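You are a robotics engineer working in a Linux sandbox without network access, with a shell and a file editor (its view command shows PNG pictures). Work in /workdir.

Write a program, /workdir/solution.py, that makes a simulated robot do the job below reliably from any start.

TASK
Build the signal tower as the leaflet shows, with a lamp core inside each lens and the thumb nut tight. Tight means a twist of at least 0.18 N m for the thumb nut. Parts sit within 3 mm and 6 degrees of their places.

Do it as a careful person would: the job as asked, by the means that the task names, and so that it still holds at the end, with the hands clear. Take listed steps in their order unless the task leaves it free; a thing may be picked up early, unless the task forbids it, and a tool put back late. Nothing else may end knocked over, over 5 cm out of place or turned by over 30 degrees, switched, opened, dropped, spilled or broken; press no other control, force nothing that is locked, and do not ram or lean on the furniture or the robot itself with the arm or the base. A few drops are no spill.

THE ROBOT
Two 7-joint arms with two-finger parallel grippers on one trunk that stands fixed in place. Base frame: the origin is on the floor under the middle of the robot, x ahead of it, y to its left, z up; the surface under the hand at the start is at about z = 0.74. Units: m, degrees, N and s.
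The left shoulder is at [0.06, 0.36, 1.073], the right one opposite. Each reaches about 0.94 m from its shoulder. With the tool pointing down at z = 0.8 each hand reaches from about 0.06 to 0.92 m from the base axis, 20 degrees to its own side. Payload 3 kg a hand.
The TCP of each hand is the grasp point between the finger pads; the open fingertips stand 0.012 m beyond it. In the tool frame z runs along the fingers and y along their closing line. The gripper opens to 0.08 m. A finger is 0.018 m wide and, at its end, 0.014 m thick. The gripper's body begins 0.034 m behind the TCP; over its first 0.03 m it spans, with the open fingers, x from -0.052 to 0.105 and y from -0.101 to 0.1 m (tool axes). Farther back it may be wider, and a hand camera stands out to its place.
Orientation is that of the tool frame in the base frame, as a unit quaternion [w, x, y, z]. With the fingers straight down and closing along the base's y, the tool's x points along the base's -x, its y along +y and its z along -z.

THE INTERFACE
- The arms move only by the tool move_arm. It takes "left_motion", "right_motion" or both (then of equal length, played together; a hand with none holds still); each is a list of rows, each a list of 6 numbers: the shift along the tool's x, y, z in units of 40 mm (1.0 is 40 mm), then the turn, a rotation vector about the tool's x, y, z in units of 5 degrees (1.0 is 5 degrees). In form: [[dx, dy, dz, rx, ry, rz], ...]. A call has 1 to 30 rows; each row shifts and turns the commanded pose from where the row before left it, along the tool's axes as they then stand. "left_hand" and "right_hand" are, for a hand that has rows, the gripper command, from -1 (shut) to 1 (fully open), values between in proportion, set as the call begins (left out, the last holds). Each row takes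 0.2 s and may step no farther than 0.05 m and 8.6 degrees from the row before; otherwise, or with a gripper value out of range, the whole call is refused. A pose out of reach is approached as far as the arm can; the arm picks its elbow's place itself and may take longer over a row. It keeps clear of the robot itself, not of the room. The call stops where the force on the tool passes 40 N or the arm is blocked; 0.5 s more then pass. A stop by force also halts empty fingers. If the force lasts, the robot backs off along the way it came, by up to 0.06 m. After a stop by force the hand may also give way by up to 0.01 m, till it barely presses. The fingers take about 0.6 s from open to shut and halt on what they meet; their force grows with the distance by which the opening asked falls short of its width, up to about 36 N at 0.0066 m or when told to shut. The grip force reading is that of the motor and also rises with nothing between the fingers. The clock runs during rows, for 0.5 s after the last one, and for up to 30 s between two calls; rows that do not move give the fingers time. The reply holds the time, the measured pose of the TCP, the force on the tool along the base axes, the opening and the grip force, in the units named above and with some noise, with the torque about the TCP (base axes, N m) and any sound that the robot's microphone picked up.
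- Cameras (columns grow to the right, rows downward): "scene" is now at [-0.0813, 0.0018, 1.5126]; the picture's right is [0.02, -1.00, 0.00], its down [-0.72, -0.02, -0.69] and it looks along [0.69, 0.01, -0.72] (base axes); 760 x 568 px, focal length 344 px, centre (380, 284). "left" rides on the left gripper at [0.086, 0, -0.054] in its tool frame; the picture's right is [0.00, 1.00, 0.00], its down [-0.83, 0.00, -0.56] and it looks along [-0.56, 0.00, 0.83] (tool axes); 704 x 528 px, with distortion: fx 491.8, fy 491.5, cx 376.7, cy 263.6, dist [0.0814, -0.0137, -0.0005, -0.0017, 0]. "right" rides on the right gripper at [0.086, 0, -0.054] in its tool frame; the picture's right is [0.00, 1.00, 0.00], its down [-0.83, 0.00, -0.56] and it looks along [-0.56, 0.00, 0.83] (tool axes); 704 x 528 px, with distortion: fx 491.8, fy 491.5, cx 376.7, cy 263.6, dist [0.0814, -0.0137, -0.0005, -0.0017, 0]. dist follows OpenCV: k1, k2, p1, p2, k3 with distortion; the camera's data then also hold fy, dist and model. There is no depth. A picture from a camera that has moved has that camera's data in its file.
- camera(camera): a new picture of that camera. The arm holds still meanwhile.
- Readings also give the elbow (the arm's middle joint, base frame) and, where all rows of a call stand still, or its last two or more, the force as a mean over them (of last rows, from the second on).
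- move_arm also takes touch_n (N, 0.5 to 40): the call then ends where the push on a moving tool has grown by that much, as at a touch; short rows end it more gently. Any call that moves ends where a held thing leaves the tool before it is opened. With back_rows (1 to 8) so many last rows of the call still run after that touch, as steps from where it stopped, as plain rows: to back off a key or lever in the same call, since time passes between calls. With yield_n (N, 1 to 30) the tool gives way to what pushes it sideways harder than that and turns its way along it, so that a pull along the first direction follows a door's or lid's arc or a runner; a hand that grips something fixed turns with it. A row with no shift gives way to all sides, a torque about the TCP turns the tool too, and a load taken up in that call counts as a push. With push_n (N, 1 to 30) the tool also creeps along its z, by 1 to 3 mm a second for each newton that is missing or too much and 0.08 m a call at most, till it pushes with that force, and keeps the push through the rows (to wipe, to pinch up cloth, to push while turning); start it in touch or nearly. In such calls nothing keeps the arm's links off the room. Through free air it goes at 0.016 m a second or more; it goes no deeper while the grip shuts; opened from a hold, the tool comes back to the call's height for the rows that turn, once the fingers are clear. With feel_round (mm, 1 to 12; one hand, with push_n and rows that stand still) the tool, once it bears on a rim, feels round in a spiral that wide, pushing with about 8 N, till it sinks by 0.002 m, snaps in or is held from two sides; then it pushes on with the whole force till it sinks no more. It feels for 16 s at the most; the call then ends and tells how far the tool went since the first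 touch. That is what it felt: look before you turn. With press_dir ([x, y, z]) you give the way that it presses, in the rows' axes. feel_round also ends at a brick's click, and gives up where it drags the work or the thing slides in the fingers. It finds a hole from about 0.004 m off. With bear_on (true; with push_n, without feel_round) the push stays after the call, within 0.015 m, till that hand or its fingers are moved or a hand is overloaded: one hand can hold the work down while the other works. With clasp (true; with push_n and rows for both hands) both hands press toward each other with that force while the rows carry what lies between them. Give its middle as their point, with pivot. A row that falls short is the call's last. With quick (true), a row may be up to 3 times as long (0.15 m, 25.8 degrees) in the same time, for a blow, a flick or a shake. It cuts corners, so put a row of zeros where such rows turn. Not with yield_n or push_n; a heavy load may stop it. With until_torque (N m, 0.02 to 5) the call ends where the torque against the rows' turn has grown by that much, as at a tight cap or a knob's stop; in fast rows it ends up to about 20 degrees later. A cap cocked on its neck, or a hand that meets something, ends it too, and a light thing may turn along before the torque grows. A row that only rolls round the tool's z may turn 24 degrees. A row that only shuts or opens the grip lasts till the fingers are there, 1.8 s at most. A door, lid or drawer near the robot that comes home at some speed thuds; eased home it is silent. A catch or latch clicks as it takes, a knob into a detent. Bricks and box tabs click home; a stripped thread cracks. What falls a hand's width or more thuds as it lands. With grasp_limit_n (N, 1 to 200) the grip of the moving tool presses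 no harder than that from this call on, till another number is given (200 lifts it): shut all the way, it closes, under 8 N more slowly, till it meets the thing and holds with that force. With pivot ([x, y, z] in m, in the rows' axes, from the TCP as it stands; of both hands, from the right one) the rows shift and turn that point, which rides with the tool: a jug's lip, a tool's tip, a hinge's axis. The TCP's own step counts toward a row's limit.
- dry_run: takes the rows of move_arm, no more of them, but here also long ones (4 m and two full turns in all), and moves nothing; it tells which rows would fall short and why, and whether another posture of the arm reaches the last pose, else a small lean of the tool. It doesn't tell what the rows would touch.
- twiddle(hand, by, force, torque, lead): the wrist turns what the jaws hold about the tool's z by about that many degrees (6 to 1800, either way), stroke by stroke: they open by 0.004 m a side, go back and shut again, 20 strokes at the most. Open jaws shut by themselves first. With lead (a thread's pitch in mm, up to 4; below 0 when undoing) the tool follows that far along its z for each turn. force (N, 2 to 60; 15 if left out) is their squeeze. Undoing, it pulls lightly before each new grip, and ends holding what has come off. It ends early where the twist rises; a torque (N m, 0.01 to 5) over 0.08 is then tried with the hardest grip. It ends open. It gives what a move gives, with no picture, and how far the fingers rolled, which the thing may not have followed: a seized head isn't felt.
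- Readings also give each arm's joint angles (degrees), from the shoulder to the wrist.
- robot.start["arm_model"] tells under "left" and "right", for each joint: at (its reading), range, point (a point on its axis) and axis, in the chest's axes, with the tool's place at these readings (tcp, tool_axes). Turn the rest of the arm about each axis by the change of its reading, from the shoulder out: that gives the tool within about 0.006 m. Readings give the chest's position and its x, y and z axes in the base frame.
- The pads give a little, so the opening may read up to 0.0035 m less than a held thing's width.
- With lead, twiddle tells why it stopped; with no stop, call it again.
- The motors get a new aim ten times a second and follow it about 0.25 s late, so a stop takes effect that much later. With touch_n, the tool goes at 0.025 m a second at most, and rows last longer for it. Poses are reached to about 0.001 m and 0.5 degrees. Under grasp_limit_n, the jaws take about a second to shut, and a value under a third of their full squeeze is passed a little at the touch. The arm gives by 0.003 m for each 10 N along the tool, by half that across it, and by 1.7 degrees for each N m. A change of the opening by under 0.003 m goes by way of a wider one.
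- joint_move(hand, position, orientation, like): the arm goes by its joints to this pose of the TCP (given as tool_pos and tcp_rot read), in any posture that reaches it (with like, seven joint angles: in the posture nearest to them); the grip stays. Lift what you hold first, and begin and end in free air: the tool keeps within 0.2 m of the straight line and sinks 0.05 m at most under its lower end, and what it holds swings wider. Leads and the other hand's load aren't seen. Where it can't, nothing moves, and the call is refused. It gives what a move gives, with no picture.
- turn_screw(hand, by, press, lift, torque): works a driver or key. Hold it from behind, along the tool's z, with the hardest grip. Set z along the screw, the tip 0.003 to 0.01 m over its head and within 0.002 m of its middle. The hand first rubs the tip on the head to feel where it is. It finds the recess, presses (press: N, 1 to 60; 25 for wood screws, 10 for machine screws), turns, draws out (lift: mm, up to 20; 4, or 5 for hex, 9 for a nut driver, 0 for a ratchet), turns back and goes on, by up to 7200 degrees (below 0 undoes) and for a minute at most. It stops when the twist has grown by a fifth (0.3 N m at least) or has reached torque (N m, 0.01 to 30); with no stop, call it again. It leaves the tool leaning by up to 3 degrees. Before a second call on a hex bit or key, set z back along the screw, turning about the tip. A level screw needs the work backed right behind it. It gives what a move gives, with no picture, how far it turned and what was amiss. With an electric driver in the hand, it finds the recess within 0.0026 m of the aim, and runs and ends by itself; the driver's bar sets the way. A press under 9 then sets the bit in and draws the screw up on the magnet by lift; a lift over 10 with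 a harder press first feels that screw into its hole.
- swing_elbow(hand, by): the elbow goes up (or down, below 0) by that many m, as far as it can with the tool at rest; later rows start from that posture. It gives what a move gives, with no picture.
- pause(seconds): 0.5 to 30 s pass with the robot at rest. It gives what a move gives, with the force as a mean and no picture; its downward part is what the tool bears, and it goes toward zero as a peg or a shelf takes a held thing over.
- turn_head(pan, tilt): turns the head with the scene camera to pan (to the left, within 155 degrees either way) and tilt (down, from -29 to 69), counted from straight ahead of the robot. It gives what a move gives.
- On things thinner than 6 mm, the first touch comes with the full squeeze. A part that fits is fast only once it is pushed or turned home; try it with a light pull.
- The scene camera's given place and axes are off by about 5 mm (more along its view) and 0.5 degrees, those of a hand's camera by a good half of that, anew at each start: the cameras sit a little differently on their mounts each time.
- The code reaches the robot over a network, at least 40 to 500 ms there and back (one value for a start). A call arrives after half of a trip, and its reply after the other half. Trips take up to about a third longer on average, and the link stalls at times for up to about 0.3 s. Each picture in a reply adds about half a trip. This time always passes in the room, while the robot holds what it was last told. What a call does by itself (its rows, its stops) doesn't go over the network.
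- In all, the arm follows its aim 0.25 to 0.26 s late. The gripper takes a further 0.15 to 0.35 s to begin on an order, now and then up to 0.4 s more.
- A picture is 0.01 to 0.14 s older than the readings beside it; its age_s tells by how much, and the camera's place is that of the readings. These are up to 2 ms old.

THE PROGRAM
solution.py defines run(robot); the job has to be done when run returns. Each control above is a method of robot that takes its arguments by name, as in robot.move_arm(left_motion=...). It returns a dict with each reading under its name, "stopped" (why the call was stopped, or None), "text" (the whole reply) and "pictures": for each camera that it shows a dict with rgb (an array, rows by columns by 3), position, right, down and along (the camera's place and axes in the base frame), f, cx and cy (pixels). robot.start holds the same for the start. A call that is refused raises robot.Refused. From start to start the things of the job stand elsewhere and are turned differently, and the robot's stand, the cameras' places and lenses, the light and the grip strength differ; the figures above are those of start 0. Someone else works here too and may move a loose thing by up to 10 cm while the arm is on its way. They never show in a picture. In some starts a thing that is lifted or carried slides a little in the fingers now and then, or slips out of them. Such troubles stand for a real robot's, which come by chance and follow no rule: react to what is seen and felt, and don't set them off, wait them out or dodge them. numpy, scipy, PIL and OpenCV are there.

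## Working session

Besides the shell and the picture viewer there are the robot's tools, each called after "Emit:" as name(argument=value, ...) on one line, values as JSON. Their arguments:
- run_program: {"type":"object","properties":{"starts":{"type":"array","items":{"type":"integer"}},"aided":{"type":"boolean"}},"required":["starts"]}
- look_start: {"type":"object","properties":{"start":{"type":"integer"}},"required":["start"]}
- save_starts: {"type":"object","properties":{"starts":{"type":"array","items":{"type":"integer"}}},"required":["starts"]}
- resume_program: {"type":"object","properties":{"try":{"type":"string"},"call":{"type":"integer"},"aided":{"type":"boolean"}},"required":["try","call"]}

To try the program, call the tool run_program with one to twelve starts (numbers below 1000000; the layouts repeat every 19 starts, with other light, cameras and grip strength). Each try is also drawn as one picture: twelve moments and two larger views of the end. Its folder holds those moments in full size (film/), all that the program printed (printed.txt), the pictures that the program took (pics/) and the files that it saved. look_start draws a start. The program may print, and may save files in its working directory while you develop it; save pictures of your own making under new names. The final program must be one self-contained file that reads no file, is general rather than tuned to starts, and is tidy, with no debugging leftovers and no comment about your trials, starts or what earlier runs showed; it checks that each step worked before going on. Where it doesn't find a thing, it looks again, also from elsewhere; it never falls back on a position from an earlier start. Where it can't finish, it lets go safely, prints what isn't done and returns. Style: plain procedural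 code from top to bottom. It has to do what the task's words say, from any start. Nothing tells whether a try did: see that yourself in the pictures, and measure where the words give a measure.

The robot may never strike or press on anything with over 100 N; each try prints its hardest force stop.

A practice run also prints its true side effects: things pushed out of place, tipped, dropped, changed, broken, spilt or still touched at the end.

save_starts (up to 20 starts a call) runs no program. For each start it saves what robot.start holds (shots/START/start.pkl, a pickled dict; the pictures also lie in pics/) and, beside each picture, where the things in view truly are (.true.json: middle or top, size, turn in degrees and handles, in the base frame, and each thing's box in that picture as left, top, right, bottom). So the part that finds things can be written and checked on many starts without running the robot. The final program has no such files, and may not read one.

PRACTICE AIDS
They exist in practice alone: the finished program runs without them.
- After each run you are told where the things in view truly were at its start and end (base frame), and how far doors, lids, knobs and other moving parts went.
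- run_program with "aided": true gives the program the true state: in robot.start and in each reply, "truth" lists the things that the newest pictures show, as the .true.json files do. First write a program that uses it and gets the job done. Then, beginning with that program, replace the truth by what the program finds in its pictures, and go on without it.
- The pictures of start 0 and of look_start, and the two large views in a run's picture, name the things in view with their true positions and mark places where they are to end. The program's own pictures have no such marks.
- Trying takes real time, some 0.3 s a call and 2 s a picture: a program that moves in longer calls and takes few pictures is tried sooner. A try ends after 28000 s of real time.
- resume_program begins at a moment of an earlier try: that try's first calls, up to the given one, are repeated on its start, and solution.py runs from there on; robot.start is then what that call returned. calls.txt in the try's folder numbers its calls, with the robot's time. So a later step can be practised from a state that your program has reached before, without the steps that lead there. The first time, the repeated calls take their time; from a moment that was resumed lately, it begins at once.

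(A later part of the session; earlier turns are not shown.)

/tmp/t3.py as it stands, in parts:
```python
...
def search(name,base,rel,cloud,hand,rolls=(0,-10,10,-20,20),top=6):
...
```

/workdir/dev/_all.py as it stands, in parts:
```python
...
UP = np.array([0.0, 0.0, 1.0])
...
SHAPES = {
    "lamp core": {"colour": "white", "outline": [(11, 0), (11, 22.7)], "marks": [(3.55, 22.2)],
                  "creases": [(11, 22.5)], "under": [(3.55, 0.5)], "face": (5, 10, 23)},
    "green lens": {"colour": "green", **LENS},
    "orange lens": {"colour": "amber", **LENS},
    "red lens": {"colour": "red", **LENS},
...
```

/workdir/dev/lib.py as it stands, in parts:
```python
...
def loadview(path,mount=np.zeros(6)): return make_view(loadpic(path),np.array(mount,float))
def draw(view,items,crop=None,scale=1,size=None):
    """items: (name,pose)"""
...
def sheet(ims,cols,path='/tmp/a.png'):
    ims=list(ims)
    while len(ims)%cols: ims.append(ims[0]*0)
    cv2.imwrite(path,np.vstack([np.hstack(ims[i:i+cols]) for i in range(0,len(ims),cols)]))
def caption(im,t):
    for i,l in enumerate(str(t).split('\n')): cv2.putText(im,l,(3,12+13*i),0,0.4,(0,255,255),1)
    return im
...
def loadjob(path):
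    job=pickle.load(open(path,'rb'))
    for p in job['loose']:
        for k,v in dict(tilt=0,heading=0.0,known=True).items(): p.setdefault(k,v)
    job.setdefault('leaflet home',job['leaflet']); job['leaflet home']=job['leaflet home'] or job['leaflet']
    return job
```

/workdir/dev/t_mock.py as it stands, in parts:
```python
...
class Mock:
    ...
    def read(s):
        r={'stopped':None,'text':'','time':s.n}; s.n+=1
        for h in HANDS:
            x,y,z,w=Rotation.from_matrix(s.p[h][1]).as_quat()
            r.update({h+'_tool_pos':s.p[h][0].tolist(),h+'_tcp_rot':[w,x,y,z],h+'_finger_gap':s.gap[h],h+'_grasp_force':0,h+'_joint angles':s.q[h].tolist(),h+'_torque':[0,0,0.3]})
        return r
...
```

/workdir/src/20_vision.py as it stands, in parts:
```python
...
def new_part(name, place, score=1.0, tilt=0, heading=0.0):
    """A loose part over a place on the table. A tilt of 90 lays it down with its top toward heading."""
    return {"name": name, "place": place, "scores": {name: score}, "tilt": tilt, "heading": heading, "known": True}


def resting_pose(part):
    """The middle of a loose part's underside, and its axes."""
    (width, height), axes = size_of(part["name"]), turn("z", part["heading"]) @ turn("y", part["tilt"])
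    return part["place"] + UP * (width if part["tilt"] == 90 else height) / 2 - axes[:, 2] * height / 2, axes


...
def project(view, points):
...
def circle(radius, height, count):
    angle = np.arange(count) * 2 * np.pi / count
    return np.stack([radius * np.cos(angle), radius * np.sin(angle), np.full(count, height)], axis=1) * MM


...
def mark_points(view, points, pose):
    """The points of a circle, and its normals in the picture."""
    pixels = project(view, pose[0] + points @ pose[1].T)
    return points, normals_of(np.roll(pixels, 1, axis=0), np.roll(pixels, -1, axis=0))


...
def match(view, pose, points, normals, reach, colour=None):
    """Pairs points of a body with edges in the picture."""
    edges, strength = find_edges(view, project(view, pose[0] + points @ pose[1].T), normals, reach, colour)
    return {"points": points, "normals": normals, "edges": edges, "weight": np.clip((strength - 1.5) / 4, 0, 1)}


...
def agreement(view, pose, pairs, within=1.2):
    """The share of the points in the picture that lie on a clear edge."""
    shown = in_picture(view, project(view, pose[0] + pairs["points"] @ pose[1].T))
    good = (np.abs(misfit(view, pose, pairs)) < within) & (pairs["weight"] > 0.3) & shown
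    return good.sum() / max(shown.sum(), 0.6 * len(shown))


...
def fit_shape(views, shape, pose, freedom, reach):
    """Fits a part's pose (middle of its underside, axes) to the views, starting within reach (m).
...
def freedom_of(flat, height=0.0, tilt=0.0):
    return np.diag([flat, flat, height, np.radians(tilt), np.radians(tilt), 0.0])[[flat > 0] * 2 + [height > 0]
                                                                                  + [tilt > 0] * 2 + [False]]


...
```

```bash
cd /workdir; for s in 0 2 13 8 1; do echo "#### $s"; grep -v "^  .* move " runs/017_start$s/printed.txt | grep -v "SETTLED\|STOCK\|ROD\|CALIB\|LEAFLET" | sed 's/np.float64//g; s/np.int64//g' | cut -c1-210 | head -70; done
```

```text
#### 0
  85.0 LAST LOOK moved=[-0.092, -1.563, 1.22] scores=[0.96]
 130.3 RESTING LAMP CORE fits=[(0.87, 90, 30), (0.87, 90, 30), (0.87, 90, 30), (0.86, 90, 28), (0.45, 90, 82)]
 130.3 RESTING LAMP CORE fits=[(0.87, 90, 30), (0.87, 90, 30), (0.87, 90, 30), (0.45, 90, 19), (0.44, 90, 160)]
 130.3 EXAMINED name=lamp core place=[0.627, -0.048, 0.739] scores={'lamp core': 0.8743441358024691} tilt=90 heading=30.163 known=True
TOPPLED {'name': 'lamp core', 'place': array([ 0.62673189, -0.04767726,  0.73936653]), 'scores': {'lamp core': 0.8743441358024691}, 'tilt': 90, 'heading': (30.162746622385697), 'known': True}
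   144.8 join r n=0 p=[750.2, 3.2, 976.5] hd=180 ln=-15.1 gap=43.1 F=[0.0, 0.4, 0.6] T=0.03 q=[29, 40, 0, 77, -10, 50, 35] {'hand': 'right', 'position': [0.75, 0.0028, 0.9764], 'orientation': [0.13, 0.002, 0.99
 147.1 LAST LOOK moved=[2.438, 1.323, 0.124] scores=[0.05]
Not done: the thumb nut is no longer where it was
===== toppled
===== step 0 lamp core
 192.0 RESTING ORANGE LENS fits=[(0.28, 90, 60), (0.26, 90, 46), (0.24, 90, 142), (0.24, 90, 72), (0.23, 90, 94)]
 192.0 RESTING ORANGE LENS fits=[(0.29, 90, 59), (0.29, 90, 46), (0.26, 90, 93), (0.24, 90, 150), (0.24, 90, 72)]
 192.0 RESTING THUMB NUT fits=[(0.87, 0, 0), (0.59, 90, 39), (0.59, 90, 30), (0.59, 90, 29), (0.53, 90, -33)]
 192.0 RESTING THUMB NUT fits=[(0.87, 0, 0), (0.62, 90, 29), (0.58, 90, 30), (0.52, 90, -29), (0.52, 90, -33)]
 192.0 EXAMINED name=thumb nut place=[0.711, -0.064, 0.739] scores={'thumb nut': 0.871875} tilt=0 heading=0.0 known=True
 213.2 RESTING LAMP CORE fits=[(0.81, 90, 30), (0.81, 90, 30), (0.47, 90, 10), (0.45, 90, 159), (0.43, 90, 44)]
 213.2 RESTING LAMP CORE fits=[(0.8, 90, 31), (0.8, 90, 30), (0.8, 90, 30), (0.44, 90, 108), (0.43, 90, 60)]
 213.2 EXAMINED name=lamp core place=[0.627, -0.048, 0.739] scores={'lamp core': 0.8072916666666667} tilt=90 heading=30.714 known=True
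 213.2 PLAN RIGHT cost=56.204 hand=left name=lamp core pose=0 heading=210.714 lean=-28 aside=0.0 roll=0 angle=180 release=50.0 at=[0.627, -0.048, 0.739]
 229.2 LAST LOOK moved=[1.77, -0.371, -0.625] scores=[0.81]
 279.6 RESTING LAMP CORE fits=[(0.95, 0, 0), (0.52, 90, 154), (0.52, 90, 62), (0.49, 90, 131), (0.46, 90, 146)]
 279.6 RESTING LAMP CORE fits=[(0.95, 0, 0), (0.53, 90, 151), (0.51, 90, 58), (0.49, 90, 130), (0.48, 90, 146)]
 279.6 EXAMINED name=lamp core place=[0.619, -0.047, 0.739] scores={'lamp core': 0.9465277777777779} tilt=0 heading=0.0 known=True
[('top cover', 0, True), ('divider disc', 0, True), ('divider disc', 0, True), ('red lens', 0, True), ('buzzer', 0, True), ('lamp core', 0, True), ('lamp core', 0, True), ('orange lens', 0, True), ('green lens'
                                                                                                                                                                                                                  
#### 2
    71.2 join r n=0 p=[734.7, -257.8, 981.6] hd=-120 ln=-28.4 gap=67.9 F=[0.6, 0.3, -0.4] T=0.01 q=[6, 22, 0, 106, 37, 40, -82] {'hand': 'right', 'position': [0.7346, -0.2582, 0.9812], 'orientation': [0.211, -0
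  73.4 LAST LOOK moved=[0.003, 1.23, -0.941] scores=[0.64]
 113.8 RESTING GREEN LENS fits=[(0.81, 90, 0), (0.79, 90, 0), (0.42, 90, 173), (0.34, 90, 83), (0.31, 90, 108)]
 113.8 RESTING GREEN LENS fits=[(0.81, 90, 0), (0.81, 90, 0), (0.44, 90, 176), (0.31, 90, 160), (0.31, 90, 22)]
 113.8 EXAMINED name=green lens place=[0.506, 0.151, 0.739] scores={'green lens': 0.8105709876543209} tilt=90 heading=-0.287 known=True
TOPPLED {'name': 'green lens', 'place': array([0.50615978, 0.15099773, 0.73935723]), 'scores': {'green lens': 0.8105709876543209}, 'tilt': 90, 'heading': (-0.28687444711889304), 'known': True}
 125.5 LAST LOOK moved=[-1.143, -1.347, 0.778] scores=[0.49, 0.97]
 173.7 RESTING TOP COVER fits=[(0.7, 180, 0), (0.32, 0, 0)]
 173.7 RESTING TOP COVER fits=[(0.69, 180, 0), (0.28, 0, 0)]
 173.7 EXAMINED name=top cover place=[0.508, -0.091, 0.739] scores={'top cover': 0.6986882716049383} tilt=180 heading=0.0 known=True
TOPPLED {'name': 'top cover', 'place': array([ 0.50781055, -0.09069043,  0.73935723]), 'scores': {'top cover': 0.6986882716049383}, 'tilt': 180, 'heading': (0.0), 'known': True}
===== toppled
===== step 0 lamp core
 217.6 RESTING DIVIDER DISC fits=[(0.52, 0, 0)]
 217.6 RESTING DIVIDER DISC fits=[(0.52, 0, 0)]
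 217.6 RESTING TOP COVER fits=[(0.71, 180, 0), (0.39, 0, 0)]
 217.6 RESTING TOP COVER fits=[(0.71, 180, 0), (0.39, 0, 0)]
 217.6 EXAMINED name=top cover place=[0.508, -0.09, 0.739] scores={'top cover': 0.7056327160493827} tilt=180 heading=0.0 known=True
 237.6 RESTING GREEN LENS fits=[(0.76, 90, 0), (0.46, 90, 173), (0.34, 90, 8), (0.31, 90, 32), (0.3, 90, 117)]
 237.6 RESTING GREEN LENS fits=[(0.78, 90, 0), (0.52, 90, 1), (0.44, 90, 174), (0.31, 90, 158), (0.31, 0, 0)]
 237.6 EXAMINED name=green lens place=[0.506, 0.151, 0.739] scores={'green lens': 0.7795138888888888} tilt=90 heading=-0.522 known=True
 237.6 PLAN RIGHT cost=27.604 hand=left name=top cover pose=0 heading=340.0 lean=-28 aside=0.0 roll=0 angle=340 release=78.0 at=[0.508, -0.09, 0.739]
 248.8 LAST LOOK moved=[-0.337, -0.982, 0.883] scores=[0.72]
   265.3 join l n=0 p=[527.7, -92.0, 978.2] hd=0 ln=77.9 gap=48.3 F=[-0.5, -0.4, -0.3] T=-0.04 q=[55, 20, 0, 122, -111, 59, -36] {'hand': 'left', 'position': [0.5277, -0.0922, 0.978], 'orientation': [0.001, 0.7
 293.0 RESTING TOP COVER fits=[(0.99, 0, 0), (0.26, 180, 0)]
 293.0 RESTING TOP COVER fits=[(0.99, 0, 0), (0.26, 180, 0)]
 293.0 EXAMINED name=top cover place=[0.51, -0.096, 0.739] scores={'top cover': 0.9909722222222221} tilt=0 heading=0.0 known=True
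 293.0 PLAN RIGHT cost=0.0 hand=right name=green lens pose=0 heading=-0.522 lean=-28 aside=0.0 roll=0 angle=0 release=50.0 at=[0.506, 0.151, 0.739]
 299.7 LAST LOOK moved=[0.055, 0.94, 0.142] scores=[0.79]
 336.9 RESTING GREEN LENS fits=[(0.88, 0, 0), (0.32, 90, 75), (0.32, 90, 64), (0.27, 90, 85), (0.27, 90, 8)]
 336.9 RESTING GREEN LENS fits=[(0.88, 0, 0), (0.33, 90, 81), (0.3, 90, 0), (0.29, 90, 72), (0.29, 90, 62)]
 336.9 EXAMINED name=green lens place=[0.558, 0.096, 0.739] scores={'green lens': 0.876929012345679} tilt=0 heading=0.0 known=True
[('divider disc', 0, True), ('divider disc', 0, True), ('lamp core', 0, True), ('lamp core', 0, True), ('lamp core', 0, True), ('red lens', 0, True), ('buzzer', 0, True), ('thumb nut', 0, True), ('orange lens',
                                                                                                                                                                                                                  
#### 13
  71.6 LAST LOOK moved=[-0.459, -0.45, 0.452] scores=[0.93]
 102.1 RESTING BUZZER fits=[(0.68, 90, 0), (0.63, 90, 177), (0.59, 90, 179), (0.45, 90, 6), (0.37, 90, -170)]
 102.1 RESTING BUZZER fits=[(0.34, 90, 0), (0.25, 90, 170), (0.24, 90, -107), (0.23, 90, -10), (0.22, 90, 179)]
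 102.1 EXAMINED name=buzzer place=[0.51, -0.129, 0.739] scores={'buzzer': 0.6815972222222222} tilt=90 heading=-0.009 known=True
TOPPLED {'name': 'buzzer', 'place': array([ 0.50972696, -0.12867652,  0.73927746]), 'scores': {'buzzer': 0.6815972222222222}, 'tilt': 90, 'heading': (-0.00874507704377985), 'known': True}
 115.7 LAST LOOK moved=[-1.187, -0.444, -0.173] scores=[0.78]
 158.2 RESTING THUMB NUT fits=[(0.84, 90, -91), (0.84, 90, -91), (0.83, 90, -91), (0.82, 90, -91), (0.56, 90, 89)]
 158.2 RESTING THUMB NUT fits=[(0.84, 90, -91), (0.84, 90, -91), (0.83, 90, -91), (0.82, 90, -91), (0.56, 90, 89)]
 158.2 EXAMINED name=thumb nut place=[0.681, -0.057, 0.739] scores={'thumb nut': 0.835763888888889} tilt=90 heading=-91.216 known=True
   175.7 join l n=0 p=[679.9, -48.7, 980.0] hd=89 ln=-27.8 gap=43.0 F=[0.0, 0.1, 0.1] T=-0.01 q=[49, 37, -26, 86, 50, 57, -90] {'hand': 'left', 'position': [0.68, -0.0485, 0.9802], 'orientation': [0.168, 0.694,
 177.6 LAST LOOK moved=[0.622, -1.096, 0.682] scores=[0.8]
   193.7 join l n=0 p=[677.9, -63.9, 982.1] hd=0 ln=49.8 gap=24.6 F=[-0.3, 0.5, -0.6] T=-0.02 q=[36, 30, 0, 100, -77, 28, -80] {'hand': 'left', 'position': [0.6779, -0.0635, 0.9815], 'orientation': [0.001, 0.90
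Not done: the thumb nut slipped out of the fingers
===== toppled
===== step 0 lamp core
 240.4 RESTING ORANGE LENS fits=[(0.16, 90, 145), (0.16, 90, 1), (0.15, 90, 156), (0.15, 90, 58), (0.15, 90, 35)]
 240.4 RESTING ORANGE LENS fits=[(0.18, 90, 145), (0.17, 90, 0), (0.15, 90, 156), (0.15, 90, 134), (0.14, 90, 58)]
 240.4 RESTING THUMB NUT fits=[(0.91, 180, 0), (0.68, 0, 0), (0.5, 90, 4), (0.47, 90, 159), (0.47, 90, 109)]
 240.4 RESTING THUMB NUT fits=[(0.91, 180, 0), (0.68, 0, 0), (0.49, 90, 4), (0.47, 90, 159), (0.47, 90, 110)]
 240.4 EXAMINED name=thumb nut place=[0.674, -0.066, 0.739] scores={'thumb nut': 0.913966049382716} tilt=180 heading=0.0 known=True
 258.3 RESTING BUZZER fits=[(0.7, 90, 178), (0.7, 90, -177), (0.69, 90, -177), (0.64, 90, 0), (0.4, 90, 12)]
 258.3 EXAMINED name=buzzer place=[0.513, -0.129, 0.739] scores={'buzzer': 0.7021604938271605} tilt=90 heading=178.193 known=True
 258.3 PLAN RIGHT cost=0.0 hand=right name=thumb nut pose=0 heading=300.0 lean=-28 aside=0.0 roll=0 angle=300 release=50.0 at=[0.674, -0.066, 0.739]
 268.4 LAST LOOK moved=[-0.198, 0.267, 0.18] scores=[0.83]
Trouble: the thumb nut slipped out of the fingers
 319.2 RESTING ORANGE LENS fits=[(0.17, 90, 146), (0.16, 90, 96), (0.15, 90, 35), (0.14, 90, 158), (0.14, 90, 57)]
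 319.2 RESTING ORANGE LENS fits=[(0.16, 90, 146), (0.15, 90, 158), (0.15, 90, 33), (0.15, 90, 1), (0.14, 90, 170)]
 319.2 RESTING THUMB NUT fits=[(0.86, 180, 0), (0.48, 90, 156), (0.47, 90, 137), (0.47, 90, 36), (0.47, 90, -85)]
 319.2 RESTING THUMB NUT fits=[(0.86, 180, 0), (0.64, 0, 0), (0.5, 90, 160), (0.5, 90, -84), (0.47, 90, -87)]
 319.2 EXAMINED name=thumb nut place=[0.673, -0.068, 0.739] scores={'thumb nut': 0.8599537037037037} tilt=180 heading=0.0 known=True
 337.6 RESTING BUZZER fits=[(0.81, 90, -178), (0.71, 90, 177), (0.58, 90, 1), (0.47, 90, -176), (0.4, 90, -8)]
 337.6 EXAMINED name=buzzer place=[0.512, -0.128, 0.739] scores={'buzzer': 0.8121141975308642} tilt=90 heading=-178.961 known=True
 337.6 PLAN RIGHT cost=0.0 hand=right name=thumb nut pose=0 heading=300.0 lean=-28 aside=0.0 roll=0 angle=300 release=50.0 at=[0.673, -0.068, 0.739]
 349.9 LAST LOOK moved=[-0.279, 0.454, -0.006] scores=[0.83]
Trouble: the thumb nut slipped out of the fingers
 408.2 RESTING ORANGE LENS fits=[(0.16, 90, 2), (0.14, 90, 60), (0.13, 90, 84), (0.13, 90, 21), (0.13, 90, 10)]
 408.2 RESTING ORANGE LENS fits=[(0.16, 90, 2), (0.14, 90, 60), (0.14, 90, 20), (0.13, 90, 84), (0.13, 90, 13)]
 408.2 RESTING THUMB NUT fits=[(0.91, 0, 0), (0.62, 90, 99), (0.56, 90, 173), (0.56, 90, 171), (0.55, 90, 111)]
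 408.2 RESTING THUMB NUT fits=[(0.91, 0, 0), (0.61, 90, 100), (0.56, 90, 179), (0.56, 90, 171), (0.54, 90, 106)]
 408.2 EXAMINED name=thumb nut place=[0.705, -0.161, 0.739] scores={'thumb nut': 0.914236111111111} tilt=0 heading=0.0 known=True
 425.9 RESTING BUZZER fits=[(0.75, 90, -178), (0.74, 90, -178), (0.55, 90, 3), (0.49, 90, 175), (0.42, 90, 10)]
 425.9 RESTING BUZZER fits=[(0.25, 90, -24), (0.22, 90, 146), (0.17, 90, -13), (0.15, 90, 175), (0.15, 90, 131)]
 425.9 EXAMINED name=buzzer place=[0.512, -0.129, 0.739] scores={'buzzer': 0.7461419753086419} tilt=90 heading=-178.416 known=True
 425.9 PLAN RIGHT cost=88.954 hand=left name=buzzer pose=0 heading=-178.416 lean=-28 aside=0.0 roll=0 angle=0 release=50.0 at=[0.512, -0.129, 0.739]
 443.5 LAST LOOK moved=[1.494, 0.026, 0.625] scores=[0.89]
Trouble: the buzzer slipped out of the fingers
 495.8 RESTING BUZZER fits=[(0.72, 90, 4), (0.72, 90, 4), (0.63, 90, -175), (0.62, 90, -175), (0.29, 90, 170)]
 495.8 RESTING BUZZER fits=[(0.33, 90, 4), (0.26, 90, -108), (0.25, 90, 13), (0.22, 90, -172), (0.21, 90, 174)]
 495.8 EXAMINED name=buzzer place=[0.511, -0.128, 0.739] scores={'buzzer': 0.7222222222222222} tilt=90 heading=4.705 known=True
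 495.8 PLAN RIGHT cost=2.892 hand=right name=buzzer pose=0 heading=4.705 lean=-28 aside=0.0 roll=0 angle=0 release=50.0 at=[0.511, -0.128, 0.739]
 509.5 LAST LOOK moved=[-0.461, -0.029, 0.193] scores=[0.86]
 559.3 RESTING BUZZER fits=[(0.8, 0, 0), (0.75, 180, 0), (0.32, 90, -33), (0.31, 90, 158), (0.31, 90, 25)]
 559.3 RESTING BUZZER fits=[(0.8, 0, 0), (0.76, 180, 0), (0.33, 90, -22), (0.32, 90, -16), (0.29, 90, 155)]
 559.3 EXAMINED name=buzzer place=[0.684, -0.014, 0.739] scores={'buzzer': 0.8010416666666667} tilt=0 heading=0.0 known=True
[('top cover', 0, True), ('divider disc', 0, True), ('divider disc', 0, True), ('lamp core', 0, True), ('lamp core', 0, True), ('green lens', 0, True), ('lamp core', 0, True), ('thumb nut', 0, True), ('red lens
                                                                                                                                                                                                                  
#### 8
  82.2 LAST LOOK moved=[1.66, -1.378, 0.784] scores=[0.95]
 122.6 RESTING BUZZER fits=[(0.71, 90, -150), (0.71, 90, -150), (0.7, 90, -150), (0.63, 90, 30), (0.63, 90, 30)]
 122.6 RESTING BUZZER fits=[(0.32, 180, 0), (0.25, 90, 94), (0.23, 90, 108), (0.21, 90, -124), (0.21, 90, -153)]
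 122.6 EXAMINED name=buzzer place=[0.509, 0.275, 0.739] scores={'buzzer': 0.7148148148148148} tilt=90 heading=-150.681 known=True
 138.4 LAST LOOK moved=[-0.353, -0.331, 0.727] scores=[0.76]
 179.8 RESTING BUZZER fits=[(0.78, 0, 0), (0.7, 180, 0), (0.39, 90, 10), (0.38, 90, 71), (0.38, 90, -166)]
 179.8 EXAMINED name=buzzer place=[0.5, 0.215, 0.739] scores={'buzzer': 0.776388888888889} tilt=0 heading=0.0 known=True
TOPPLED {'name': 'buzzer', 'place': array([0.50006691, 0.21547203, 0.73947886]), 'scores': {'buzzer': 0.776388888888889}, 'tilt': 0, 'heading': (0.0), 'known': True}
 194.8 LAST LOOK moved=[-0.319, 0.565, -0.413] scores=[0.72]
 238.7 RESTING ORANGE LENS fits=[(0.81, 90, 150), (0.8, 90, 150), (0.28, 90, 164), (0.27, 90, 134), (0.22, 90, 124)]
 238.7 RESTING ORANGE LENS fits=[(0.81, 90, 150), (0.81, 90, 150), (0.28, 90, 168), (0.28, 90, 0), (0.27, 90, 135)]
 238.7 EXAMINED name=orange lens place=[0.71, 0.436, 0.739] scores={'orange lens': 0.8084490740740741} tilt=90 heading=150.306 known=True
TOPPLED {'name': 'orange lens', 'place': array([0.70955475, 0.43591034, 0.73947886]), 'scores': {'orange lens': 0.8084490740740741}, 'tilt': 90, 'heading': (150.30616253838312), 'known': True}
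===== toppled
===== step 0 lamp core
 285.8 RESTING ORANGE LENS fits=[(0.83, 90, 150), (0.83, 90, 150), (0.3, 0, 0), (0.26, 90, 136), (0.23, 90, 162)]
 285.8 RESTING ORANGE LENS fits=[(0.83, 90, 150), (0.83, 90, 150), (0.29, 90, 138), (0.29, 0, 0), (0.23, 90, 162)]
 285.8 RESTING THUMB NUT fits=[(0.71, 90, -30), (0.71, 90, -30), (0.7, 90, -30), (0.5, 90, -26), (0.38, 90, -110)]
 285.8 EXAMINED name=orange lens place=[0.709, 0.436, 0.739] scores={'orange lens': 0.8302469135802469} tilt=90 heading=150.268 known=True
 307.0 RESTING BUZZER fits=[(0.82, 0, 0), (0.74, 180, 0), (0.44, 90, -172), (0.42, 90, -109), (0.42, 90, -158)]
 307.0 RESTING BUZZER fits=[(0.82, 0, 0), (0.74, 180, 0), (0.41, 90, 9), (0.4, 90, 82), (0.39, 90, 65)]
 307.0 EXAMINED name=buzzer place=[0.5, 0.215, 0.739] scores={'buzzer': 0.8215277777777777} tilt=0 heading=0.0 known=True
 307.0 PLAN RIGHT cost=51.502 hand=left name=orange lens pose=0 heading=150.268 lean=-28 aside=0.0 roll=0 angle=0 release=50.0 at=[0.709, 0.436, 0.739]
   317.8 join l n=0 p=[703.3, 440.4, 979.7] hd=150 ln=-28.5 gap=67.8 F=[-0.1, -0.1, -0.5] T=-0.02 q=[18, 18, -28, 117, 50, 33, -77] {'hand': 'left', 'position': [0.7031, 0.4406, 0.98], 'orientation': [0.236, 0.
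 319.9 LAST LOOK moved=[1.138, -0.655, 0.523] scores=[0.85]
 364.9 RESTING ORANGE LENS fits=[(0.88, 0, 0), (0.35, 90, -2), (0.3, 90, 170), (0.3, 90, 117), (0.28, 90, 62)]
 364.9 RESTING ORANGE LENS fits=[(0.88, 0, 0), (0.3, 90, 95), (0.29, 90, 116), (0.28, 90, 110), (0.28, 90, 81)]
 364.9 EXAMINED name=orange lens place=[0.515, -0.044, 0.739] scores={'orange lens': 0.884837962962963} tilt=0 heading=0.0 known=True
[('divider disc', 0, True), ('divider disc', 0, True), ('top cover', 0, True), ('lamp core', 0, True), ('red lens', 0, True), ('thumb nut', 0, True), ('lamp core', 0, True), ('green lens', 0, True), ('lamp core
                                                                                                                                                                                                                  
#### 1
  79.3 LAST LOOK moved=[-1.449, 0.18, -1.088] scores=[0.78]
 118.6 RESTING RED LENS fits=[(0.73, 90, 149), (0.73, 90, 149), (0.37, 90, 45), (0.36, 90, 162), (0.31, 90, 137)]
 118.6 RESTING RED LENS fits=[(0.73, 90, 149), (0.73, 90, 149), (0.33, 90, 166), (0.32, 90, 45), (0.31, 90, 137)]
 118.6 EXAMINED name=red lens place=[0.607, 0.17, 0.74] scores={'red lens': 0.7303240740740741} tilt=90 heading=149.683 known=True
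TOPPLED {'name': 'red lens', 'place': array([0.60734948, 0.17027966, 0.74011399]), 'scores': {'red lens': 0.7303240740740741}, 'tilt': 90, 'heading': (149.68274200342609), 'known': True}
 127.7 LAST LOOK moved=[-1.102, -0.489, 1.41] scores=[0.97]
 168.2 RESTING LAMP CORE fits=[(0.73, 90, 119), (0.72, 90, 119), (0.72, 90, 119), (0.7, 90, 119), (0.46, 90, 32)]
 168.2 RESTING LAMP CORE fits=[(0.73, 90, 119), (0.72, 90, 119), (0.72, 90, 119), (0.7, 90, 119), (0.46, 90, 11)]
 168.2 EXAMINED name=lamp core place=[0.728, 0.265, 0.74] scores={'lamp core': 0.7336805555555554} tilt=90 heading=119.97 known=True
TOPPLED {'name': 'lamp core', 'place': array([0.72784123, 0.26459898, 0.74011399]), 'scores': {'lamp core': 0.7336805555555554}, 'tilt': 90, 'heading': (119.96954517378151), 'known': True}
===== toppled
===== step 0 lamp core
 210.7 RESTING RED LENS fits=[(0.82, 90, 149), (0.82, 90, 149), (0.37, 90, 165), (0.35, 90, 134), (0.33, 90, 11)]
 210.7 RESTING RED LENS fits=[(0.82, 90, 149), (0.49, 90, 154), (0.36, 90, 163), (0.33, 90, 136), (0.32, 90, 38)]
 210.7 EXAMINED name=red lens place=[0.607, 0.17, 0.74] scores={'red lens': 0.8223379629629629} tilt=90 heading=149.989 known=True
 222.8 RESTING LAMP CORE fits=[(0.4, 90, 60), (0.39, 90, 132), (0.39, 90, 87), (0.39, 90, 30), (0.39, 90, 23)]
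 222.8 EXAMINED name=lamp core place=[0.907, 0.34, 0.74] scores={'lamp core': 0.39718364197530864} tilt=90 heading=60.853 known=True
 238.5 RESTING LAMP CORE fits=[(0.81, 90, 119), (0.81, 90, 119), (0.81, 90, 119), (0.54, 90, 126), (0.45, 90, 11)]
 238.5 RESTING LAMP CORE fits=[(0.81, 90, 119), (0.81, 90, 119), (0.81, 90, 119), (0.64, 90, 123), (0.43, 90, 50)]
 238.5 EXAMINED name=lamp core place=[0.728, 0.265, 0.74] scores={'lamp core': 0.8118441358024692} tilt=90 heading=119.714 known=True
 238.5 PLAN RIGHT cost=34.736 hand=right name=red lens pose=0 heading=149.989 lean=-28 aside=0.0 roll=0 angle=0 release=50.0 at=[0.607, 0.17, 0.74]
 253.6 LAST LOOK moved=[0.464, -0.295, -0.523] scores=[0.9]
 291.8 RESTING RED LENS fits=[(0.85, 0, 0), (0.31, 90, 97), (0.31, 90, -2), (0.3, 90, 106), (0.29, 90, 169)]
 291.8 RESTING RED LENS fits=[(0.85, 0, 0), (0.3, 90, 170), (0.3, 90, 106), (0.29, 90, 161), (0.29, 90, 62)]
 291.8 EXAMINED name=red lens place=[0.613, -0.138, 0.74] scores={'red lens': 0.8512731481481481} tilt=0 heading=0.0 known=True
 291.8 PLAN RIGHT cost=50.566 hand=left name=lamp core pose=0 heading=119.714 lean=-28 aside=0.0 roll=0 angle=0 release=50.0 at=[0.728, 0.265, 0.74]
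 303.9 LAST LOOK moved=[0.453, -0.789, -0.098] scores=[0.81]
 341.5 RESTING LAMP CORE fits=[(0.92, 0, 0), (0.5, 90, 5), (0.46, 90, 88), (0.46, 90, -3), (0.44, 90, 92)]
 341.5 RESTING LAMP CORE fits=[(0.92, 0, 0), (0.48, 90, 169), (0.48, 90, -2), (0.46, 90, 87), (0.43, 90, 82)]
 341.5 EXAMINED name=lamp core place=[0.642, 0.198, 0.74] scores={'lamp core': 0.915625} tilt=0 heading=0.0 known=True
[('top cover', 0, True), ('divider disc', 0, True), ('divider disc', 0, True), ('lamp core', 0, True), ('orange lens', 0, True), ('lamp core', 0, True), ('thumb nut', 0, True), ('buzzer', 0, True), ('green lens
                                                                                                                                                                                                                  
```

```bash
cd /workdir && awk '$1>=177 && $1<=205 || $1>=268 && $1<=285 || $1>=349 && $1<=375 || $1>=443 && $1<=460' runs/017_start13/printed.txt | grep -v "RESTING" | sed 's/q=\[[^]]*\]//' | cut -c1-330; cat > /tmp/v.py <<'EOF'
exec(open('/workdir/dev/lib.py').read())
def examined(r):
    calls=[l.split() for l in open(f'runs/{r}/calls.txt') if l.split() and l.split()[0].isdigit()]
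    cams=[float(w[1]) for w in calls if w[3]=='camera']
    files=sorted(f for f in glob.glob(f'runs/{r}/pics/*.png') if '/000_' not in f)
    out=[]
    import re
    for l in open(f'runs/{r}/printed.txt'):
        if 'EXAMINED' in l:
            t=float(l.split()[0]); k=int(np.searchsorted(cams,t-0.01))
            m=re.search(r'name=(.*) place=(\[.*?\]) .*tilt=(\d+) heading=(\S+)',l)
            out.append((t,new_part(m[1],np.array(eval(m[2])),1,int(m[3]),float(m[4])),files[k-1:k+1]))
    return out
def views_of(r,files):
    job=loadjob(f'runs/{r}/job00.pkl')
    return [loadview(f,job['mount']['left' if 'left' in f else 'right']) for f in files]
if __name__=='__main__':
    ims=[]
    for r in ('017_start8','017_start13'):
        for t,p,files in examined(r):
            if p['name']=='buzzer':
                for v in views_of(r,files):
                    im=draw(v,[('buzzer',resting_pose(p))],0.04,size=240) if 0 else None
                    uv=project(v,p['place']+0.015*UP); rr=int(0.04*492/np.linalg.norm(p['place']-v['at']))
                    im=cv2.warpAffine(np.clip(v['rgb'],0,255).astype(np.uint8),np.float32([[1,0,-uv[0]+rr],[0,1,-uv[1]+rr]]),(2*rr,2*rr))
                    ims.append(caption(cv2.resize(im,(240,240),interpolation=cv2.INTER_AREA)[::-1,::-1,::-1].copy(),'%s t=%d tilt %d h %d'%(r[4:],t,p['tilt'],p['heading'])))
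    sheet(ims,6)
EOF
cp /tmp/v.py dev/examined.py; python3 dev/examined.py
```

```text
   177.6 move l n=7 p=[682.9, -51.2, 799.9] hd=89 ln=-28.0 gap=43.0 F=[0.0, -0.2, -0.4] T=-0.02    
 177.6 LAST LOOK moved=[0.622, -1.096, 0.682] scores=[0.8]
 177.6 SETTLED tries=0 left=[-1.053, 0.559, -1.523]
   180.1 move l n=2 p=[681.8, -49.8, 761.9] hd=89 ln=-27.9 gap=43.0 F=[1.0, -0.3, -0.3] T=0.01  {'touch_n': 5}  
   181.1 move l n=2 p=[682.0, -50.8, 759.3] hd=89 ln=-27.9 gap=43.0 F=[0.7, -0.1, -0.3] T=0.02    
   182.0 move l n=2 p=[681.8, -49.9, 759.2] hd=89 ln=-27.9 gap=43.0 F=[0.4, -0.1, -0.7] T=0.01    
   183.0 move l n=2 p=[682.0, -51.0, 757.6] hd=89 ln=-27.9 gap=43.0 F=[0.6, 0.2, 0.1] T=0.01    
 183.0 SETTLED tries=3 left=[-0.153, 0.359, 0.777]
   184.7 move l n=1 p=[682.0, -51.0, 757.5] hd=89 ln=-27.9 gap=24.6 F=[0.1, 0.7, 1.1] T=-0.03  {'grasp_limit_n': 20.0, 'left_hand': -1.0}  
   190.6 move l n=26 p=[677.9, -63.5, 981.5] hd=0 ln=50.1 gap=24.6 F=[-0.4, -0.7, -0.6] T=-0.01    
   193.7 join l n=0 p=[677.9, -63.9, 982.1] hd=0 ln=49.8 gap=24.6 F=[-0.3, 0.5, -0.6] T=-0.02  {'hand': 'left', 'position': [0.6779, -0.0635, 0.9815], 'orientation': [0.001, 0.906, 0.003, 0.423], 'like': [35.68688425039081, 29.79783324013843, 0.0, 99.55343479680876, -77.1987395331799, 27.327516989201133, -79.22586599161465]}  
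   195.6 move l n=7 p=[682.6, -67.2, 801.4] hd=-0 ln=50.3 gap=24.6 F=[-0.1, 0.8, -0.6] T=0.0    
   198.2 move l n=3 p=[684.7, -66.0, 765.6] hd=0 ln=50.2 gap=8.3 F=[2.3, -0.4, 1.8] T=-0.02  {'touch_n': 3} STOP stopped in row 3 (left hand): the force on the tool changed by as much as was asked; the commanded pose now li 
   199.4 move l n=1 p=[684.1, -66.1, 764.2] hd=0 ln=50.2 gap=19.6 F=[-0.1, 1.4, 0.0] T=0.02  {'grasp_limit_n': 20.0, 'left_hand': -0.5}  
   201.3 move l n=7 p=[683.6, -65.4, 977.8] hd=0 ln=50.2 gap=19.6 F=[-1.1, 0.5, 0.3] T=-0.01    
   268.4 move r n=7 p=[673.1, -62.5, 802.6] hd=-60 ln=-27.9 gap=42.8 F=[-0.1, -0.1, 0.1] T=0.01    
 268.4 LAST LOOK moved=[-0.198, 0.267, 0.18] scores=[0.83]
   269.6 move r n=2 p=[674.3, -64.8, 796.0] hd=-60 ln=-27.9 gap=42.8 F=[0.6, 0.7, -0.5] T=0.02    
 269.6 SETTLED tries=1 left=[-0.035, -0.528, 0.598]
   271.8 move r n=2 p=[673.1, -64.6, 757.3] hd=-60 ln=-27.9 gap=42.8 F=[0.7, -0.1, 1.1] T=0.02  {'touch_n': 5}  
   272.8 move r n=2 p=[674.2, -66.4, 757.1] hd=-60 ln=-27.9 gap=42.8 F=[-0.3, -0.2, -0.9] T=-0.01    
   273.7 move r n=2 p=[675.0, -65.1, 757.1] hd=-60 ln=-27.9 gap=42.8 F=[0.7, -0.5, -0.8] T=-0.01    
   274.7 move r n=2 p=[674.1, -65.3, 757.1] hd=-60 ln=-27.9 gap=42.8 F=[0.4, 0.1, 0.1] T=0.04    
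 274.7 SETTLED tries=3 left=[0.165, -0.028, -0.502]
   276.4 move r n=1 p=[673.8, -65.2, 756.4] hd=-60 ln=-27.9 gap=25.3 F=[0.0, -0.4, 0.7] T=0.01  {'grasp_limit_n': 20.0, 'right_hand': -1.0}  
   278.7 move r n=30 p=[674.9, -67.8, 982.2] hd=-61 ln=-27.4 gap=0.0 F=[-0.4, -0.8, -0.3] T=0.0   STOP stopped in row 8 (right hand): the held thing left the tool; the commanded pose is now the measured one 
   280.0 move r n=1 p=[674.9, -67.7, 982.3] hd=-61 ln=-27.4 gap=37.9 F=[0.1, -0.6, -0.4] T=-0.02  {'grasp_limit_n': 20.0, 'right_hand': -0.05}  
   281.0 move r n=2 p=[674.9, -67.7, 982.3] hd=-61 ln=-27.4 gap=37.9 F=[-0.1, 0.8, 0.7] T=0.02    
   349.9 move r n=7 p=[671.8, -69.1, 801.9] hd=-60 ln=-28.1 gap=43.0 F=[0.2, 0.5, -0.1] T=0.03    
 349.9 LAST LOOK moved=[-0.279, 0.454, -0.006] scores=[0.83]
   351.1 move r n=2 p=[674.3, -67.9, 796.6] hd=-60 ln=-28.1 gap=43.0 F=[-0.5, 0.2, 0.3] T=-0.02    
 351.1 SETTLED tries=1 left=[-0.462, 0.226, -0.002]
   353.3 move r n=2 p=[670.1, -68.1, 758.4] hd=-60 ln=-28.1 gap=43.0 F=[0.0, 0.2, -0.3] T=0.03  {'touch_n': 5}  
   354.3 move r n=2 p=[675.0, -67.7, 756.1] hd=-60 ln=-28.1 gap=43.0 F=[0.5, -0.8, -0.4] T=0.01    
   355.3 move r n=2 p=[675.8, -66.6, 756.2] hd=-60 ln=-28.1 gap=43.0 F=[0.2, 0.1, 0.7] T=0.03    
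   356.2 move r n=2 p=[674.1, -68.2, 757.0] hd=-60 ln=-28.1 gap=43.0 F=[-0.3, -0.5, -0.5] T=-0.02    
 356.2 SETTLED tries=3 left=[-0.262, 0.526, -0.402]
   358.2 move r n=1 p=[674.1, -68.2, 756.9] hd=-60 ln=-28.1 gap=24.9 F=[1.1, 0.1, 0.3] T=0.0  {'grasp_limit_n': 20.0, 'right_hand': -1.0}  
   364.9 move r n=30 p=[689.6, -148.7, 979.6] hd=138 ln=44.4 gap=24.9 F=[0.3, -0.3, 0.1] T=0.01    
   366.2 move r n=4 p=[699.5, -144.0, 979.4] hd=120 ln=49.6 gap=24.9 F=[-0.7, -0.4, -0.5] T=0.01    
   369.1 move r n=7 p=[697.7, -147.6, 800.2] hd=120 ln=50.3 gap=0.2 F=[-0.6, -0.4, 0.3] T=0.0   STOP stopped in row 7 (right hand): the held thing left the tool; the commanded pose is now the measured one 
   370.3 move r n=1 p=[697.7, -147.6, 800.2] hd=120 ln=50.3 gap=38.1 F=[0.1, -0.6, -0.1] T=0.01  {'grasp_limit_n': 20.0, 'right_hand': -0.05}  
   372.0 move r n=6 p=[696.7, -148.1, 979.3] hd=120 ln=50.2 gap=38.1 F=[0.4, 1.0, -0.4] T=-0.02    
   443.5 move l n=7 p=[501.8, -131.5, 812.3] hd=-178 ln=-27.8 gap=68.1 F=[-0.2, -0.5, -0.4] T=0.01    
 443.5 LAST LOOK moved=[1.494, 0.026, 0.625] scores=[0.89]
   444.7 move l n=2 p=[506.3, -128.8, 811.6] hd=-178 ln=-27.8 gap=68.1 F=[0.0, -0.1, -0.1] T=0.0    
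 444.7 SETTLED tries=1 left=[-1.226, -0.245, -0.823]
   447.0 move l n=2 p=[502.7, -129.7, 775.0] hd=-178 ln=-27.8 gap=68.1 F=[0.4, 0.2, 0.4] T=-0.01  {'touch_n': 5}  
   447.9 move l n=2 p=[505.7, -128.0, 770.6] hd=-178 ln=-27.8 gap=68.1 F=[0.2, 0.1, -0.3] T=0.01    
   448.9 move l n=2 p=[505.5, -127.1, 770.8] hd=-178 ln=-27.8 gap=68.1 F=[-0.3, -0.2, -0.2] T=-0.03    
   449.8 move l n=2 p=[505.8, -128.9, 769.6] hd=-178 ln=-27.8 gap=68.1 F=[-0.3, -1.1, 0.2] T=-0.01    
 449.8 SETTLED tries=3 left=[-0.726, -0.145, 1.177]
   451.6 move l n=1 p=[505.6, -129.1, 769.7] hd=-178 ln=-27.9 gap=48.5 F=[0.1, 0.0, -0.4] T=0.0  {'grasp_limit_n': 20.0, 'left_hand': -1.0}  
   453.8 move l n=30 p=[506.8, -129.0, 979.7] hd=-179 ln=-28.1 gap=23.7 F=[0.3, -0.4, 0.4] T=-0.01   STOP stopped in row 8 (left hand): the held thing left the tool; the commanded pose is now the measured one 
   455.0 move l n=1 p=[506.6, -128.5, 979.5] hd=-179 ln=-28.1 gap=23.7 F=[-0.5, 0.3, 0.1] T=-0.01  {'grasp_limit_n': 20.0, 'left_hand': -0.408}  
   455.9 move l n=2 p=[506.6, -128.5, 979.5] hd=-179 ln=-28.1 gap=23.7 F=[0.4, -0.4, -0.3] T=-0.01    
```

View /tmp/a.png

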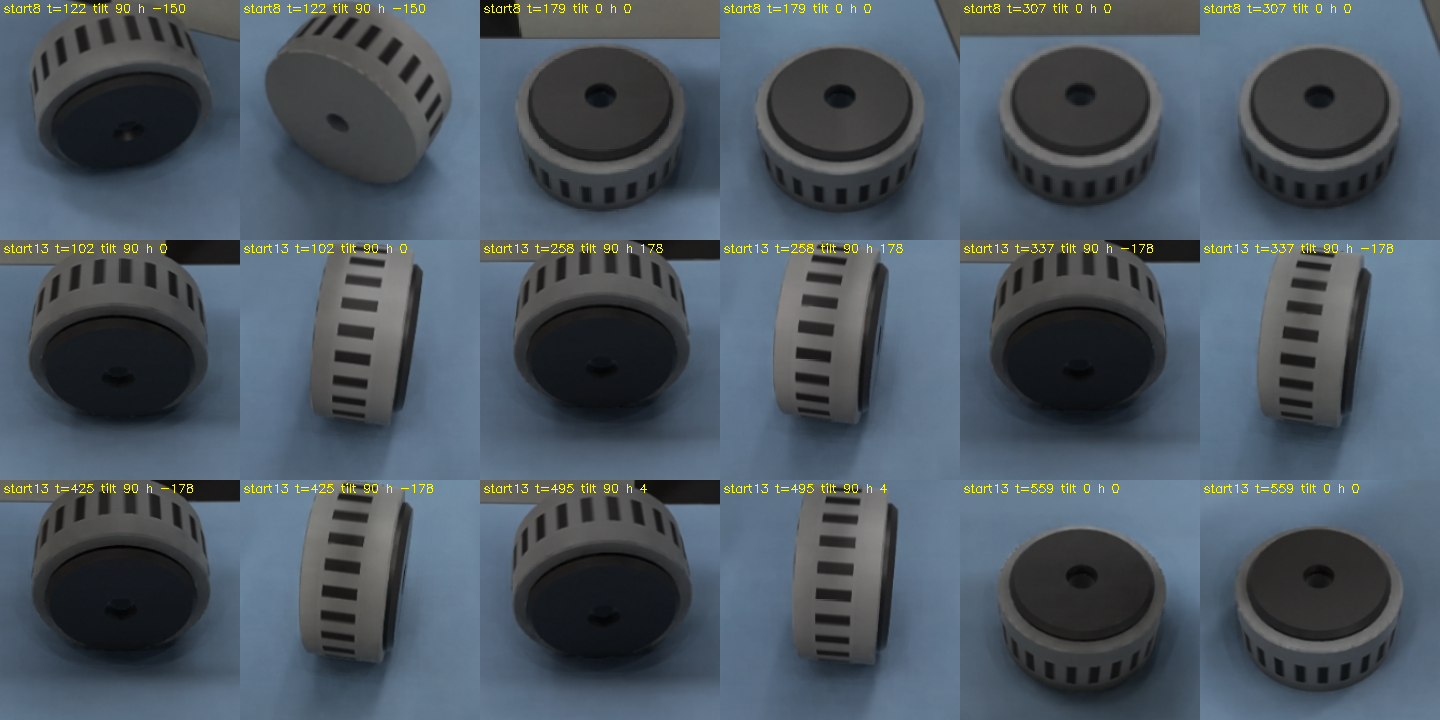

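```bash
cd /workdir && cat > /tmp/v2.py <<'EOF'
__name__='x'
exec(open('/workdir/dev/examined.py').read())
SHAPES['buzzer'].update(outline=[(20.5,0),(25,3),(25,24.1),(24.5,24.6)],under=[(20.8,0),(4.2,0)])
ims=[]
E8=examined('017_start8'); E13=examined('017_start13'); E2=examined('017_start2')
cases=[('017_start8',[e for e in E8 if e[1]['name']=='buzzer'][1],180),('017_start13',[e for e in E13 if e[1]['name']=='buzzer'][-1],180),
       ('017_start2',[e for e in E2 if e[1]['name']=='top cover'][0],180),('017_start13',[e for e in E13 if e[1]['name']=='thumb nut'][1],180)]
for r,(t,p,files),tilt in cases:
    vs=views_of(r,files); p['tilt']=tilt; name=p['name']
    pose,sc=fit_shape(vs,SHAPES[name],resting_pose(p),freedom_of(0.004,0.0005),0.003); print(name,sc,pose[0])
    for v in vs:
        ims.append(draw(v,[(name,pose)],0.04 if name!='thumb nut' else 0.025,size=350))
    for rad in np.concatenate([np.arange(2.6,5.3,0.3),np.arange(8,10,0.3) if name=='thumb nut' else np.arange(19.5,25.1,0.5)]):
        a=[agreement(v,pose,match(v,pose,*mark_points(v,circle(rad,0,40),pose),2.5)) for v in vs]; print('  %.1f:%.2f'%(rad,np.mean(a)),end='')
    print()
sheet(ims,4)
EOF
python3 /tmp/v2.py; grep -c "slipped" runs/011_start13/printed.txt
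```

```text
buzzer 0.7409375 [0.4999 0.2154 0.7645]
  2.6:0.30  2.9:0.36  3.2:0.39  3.5:0.28  3.8:0.31  4.1:0.45  4.4:0.62  4.7:0.73  5.0:0.47  19.5:0.54  20.0:0.56  20.5:0.44  21.0:0.30  21.5:0.35  22.0:0.31  22.5:0.51  23.0:0.45  23.5:0.25  24.0:0.29  24.5:0.29  25.0:0.20
buzzer 0.7396875 [ 0.6842 -0.0137  0.7639]
  2.6:0.34  2.9:0.33  3.2:0.41  3.5:0.42  3.8:0.40  4.1:0.42  4.4:0.57  4.7:0.55  5.0:0.46  19.5:0.49  20.0:0.42  20.5:0.46  21.0:0.26  21.5:0.28  22.0:0.40  22.5:0.57  23.0:0.41  23.5:0.20  24.0:0.31  24.5:0.35  25.0:0.21
top cover 0.7125771604938271 [ 0.5078 -0.0907  0.7531]
  2.6:0.35  2.9:0.59  3.2:0.51  3.5:0.26  3.8:0.10  4.1:0.47  4.4:0.86  4.7:0.96  5.0:0.52  19.5:0.00  20.0:0.00  20.5:0.00  21.0:0.00  21.5:0.00  22.0:0.00  22.5:0.00  23.0:0.00  23.5:0.00  24.0:0.00  24.5:0.32  25.0:0.97
thumb nut 0.913966049382716 [ 0.6738 -0.0656  0.7551]
  2.6:0.38  2.9:0.49  3.2:0.44  3.5:0.35  3.8:0.70  4.1:0.99  4.4:0.78  4.7:0.34  5.0:0.00  8.0:0.00  8.3:0.26  8.6:0.94  8.9:0.95  9.2:0.91  9.5:0.57  9.8:0.20
0
```

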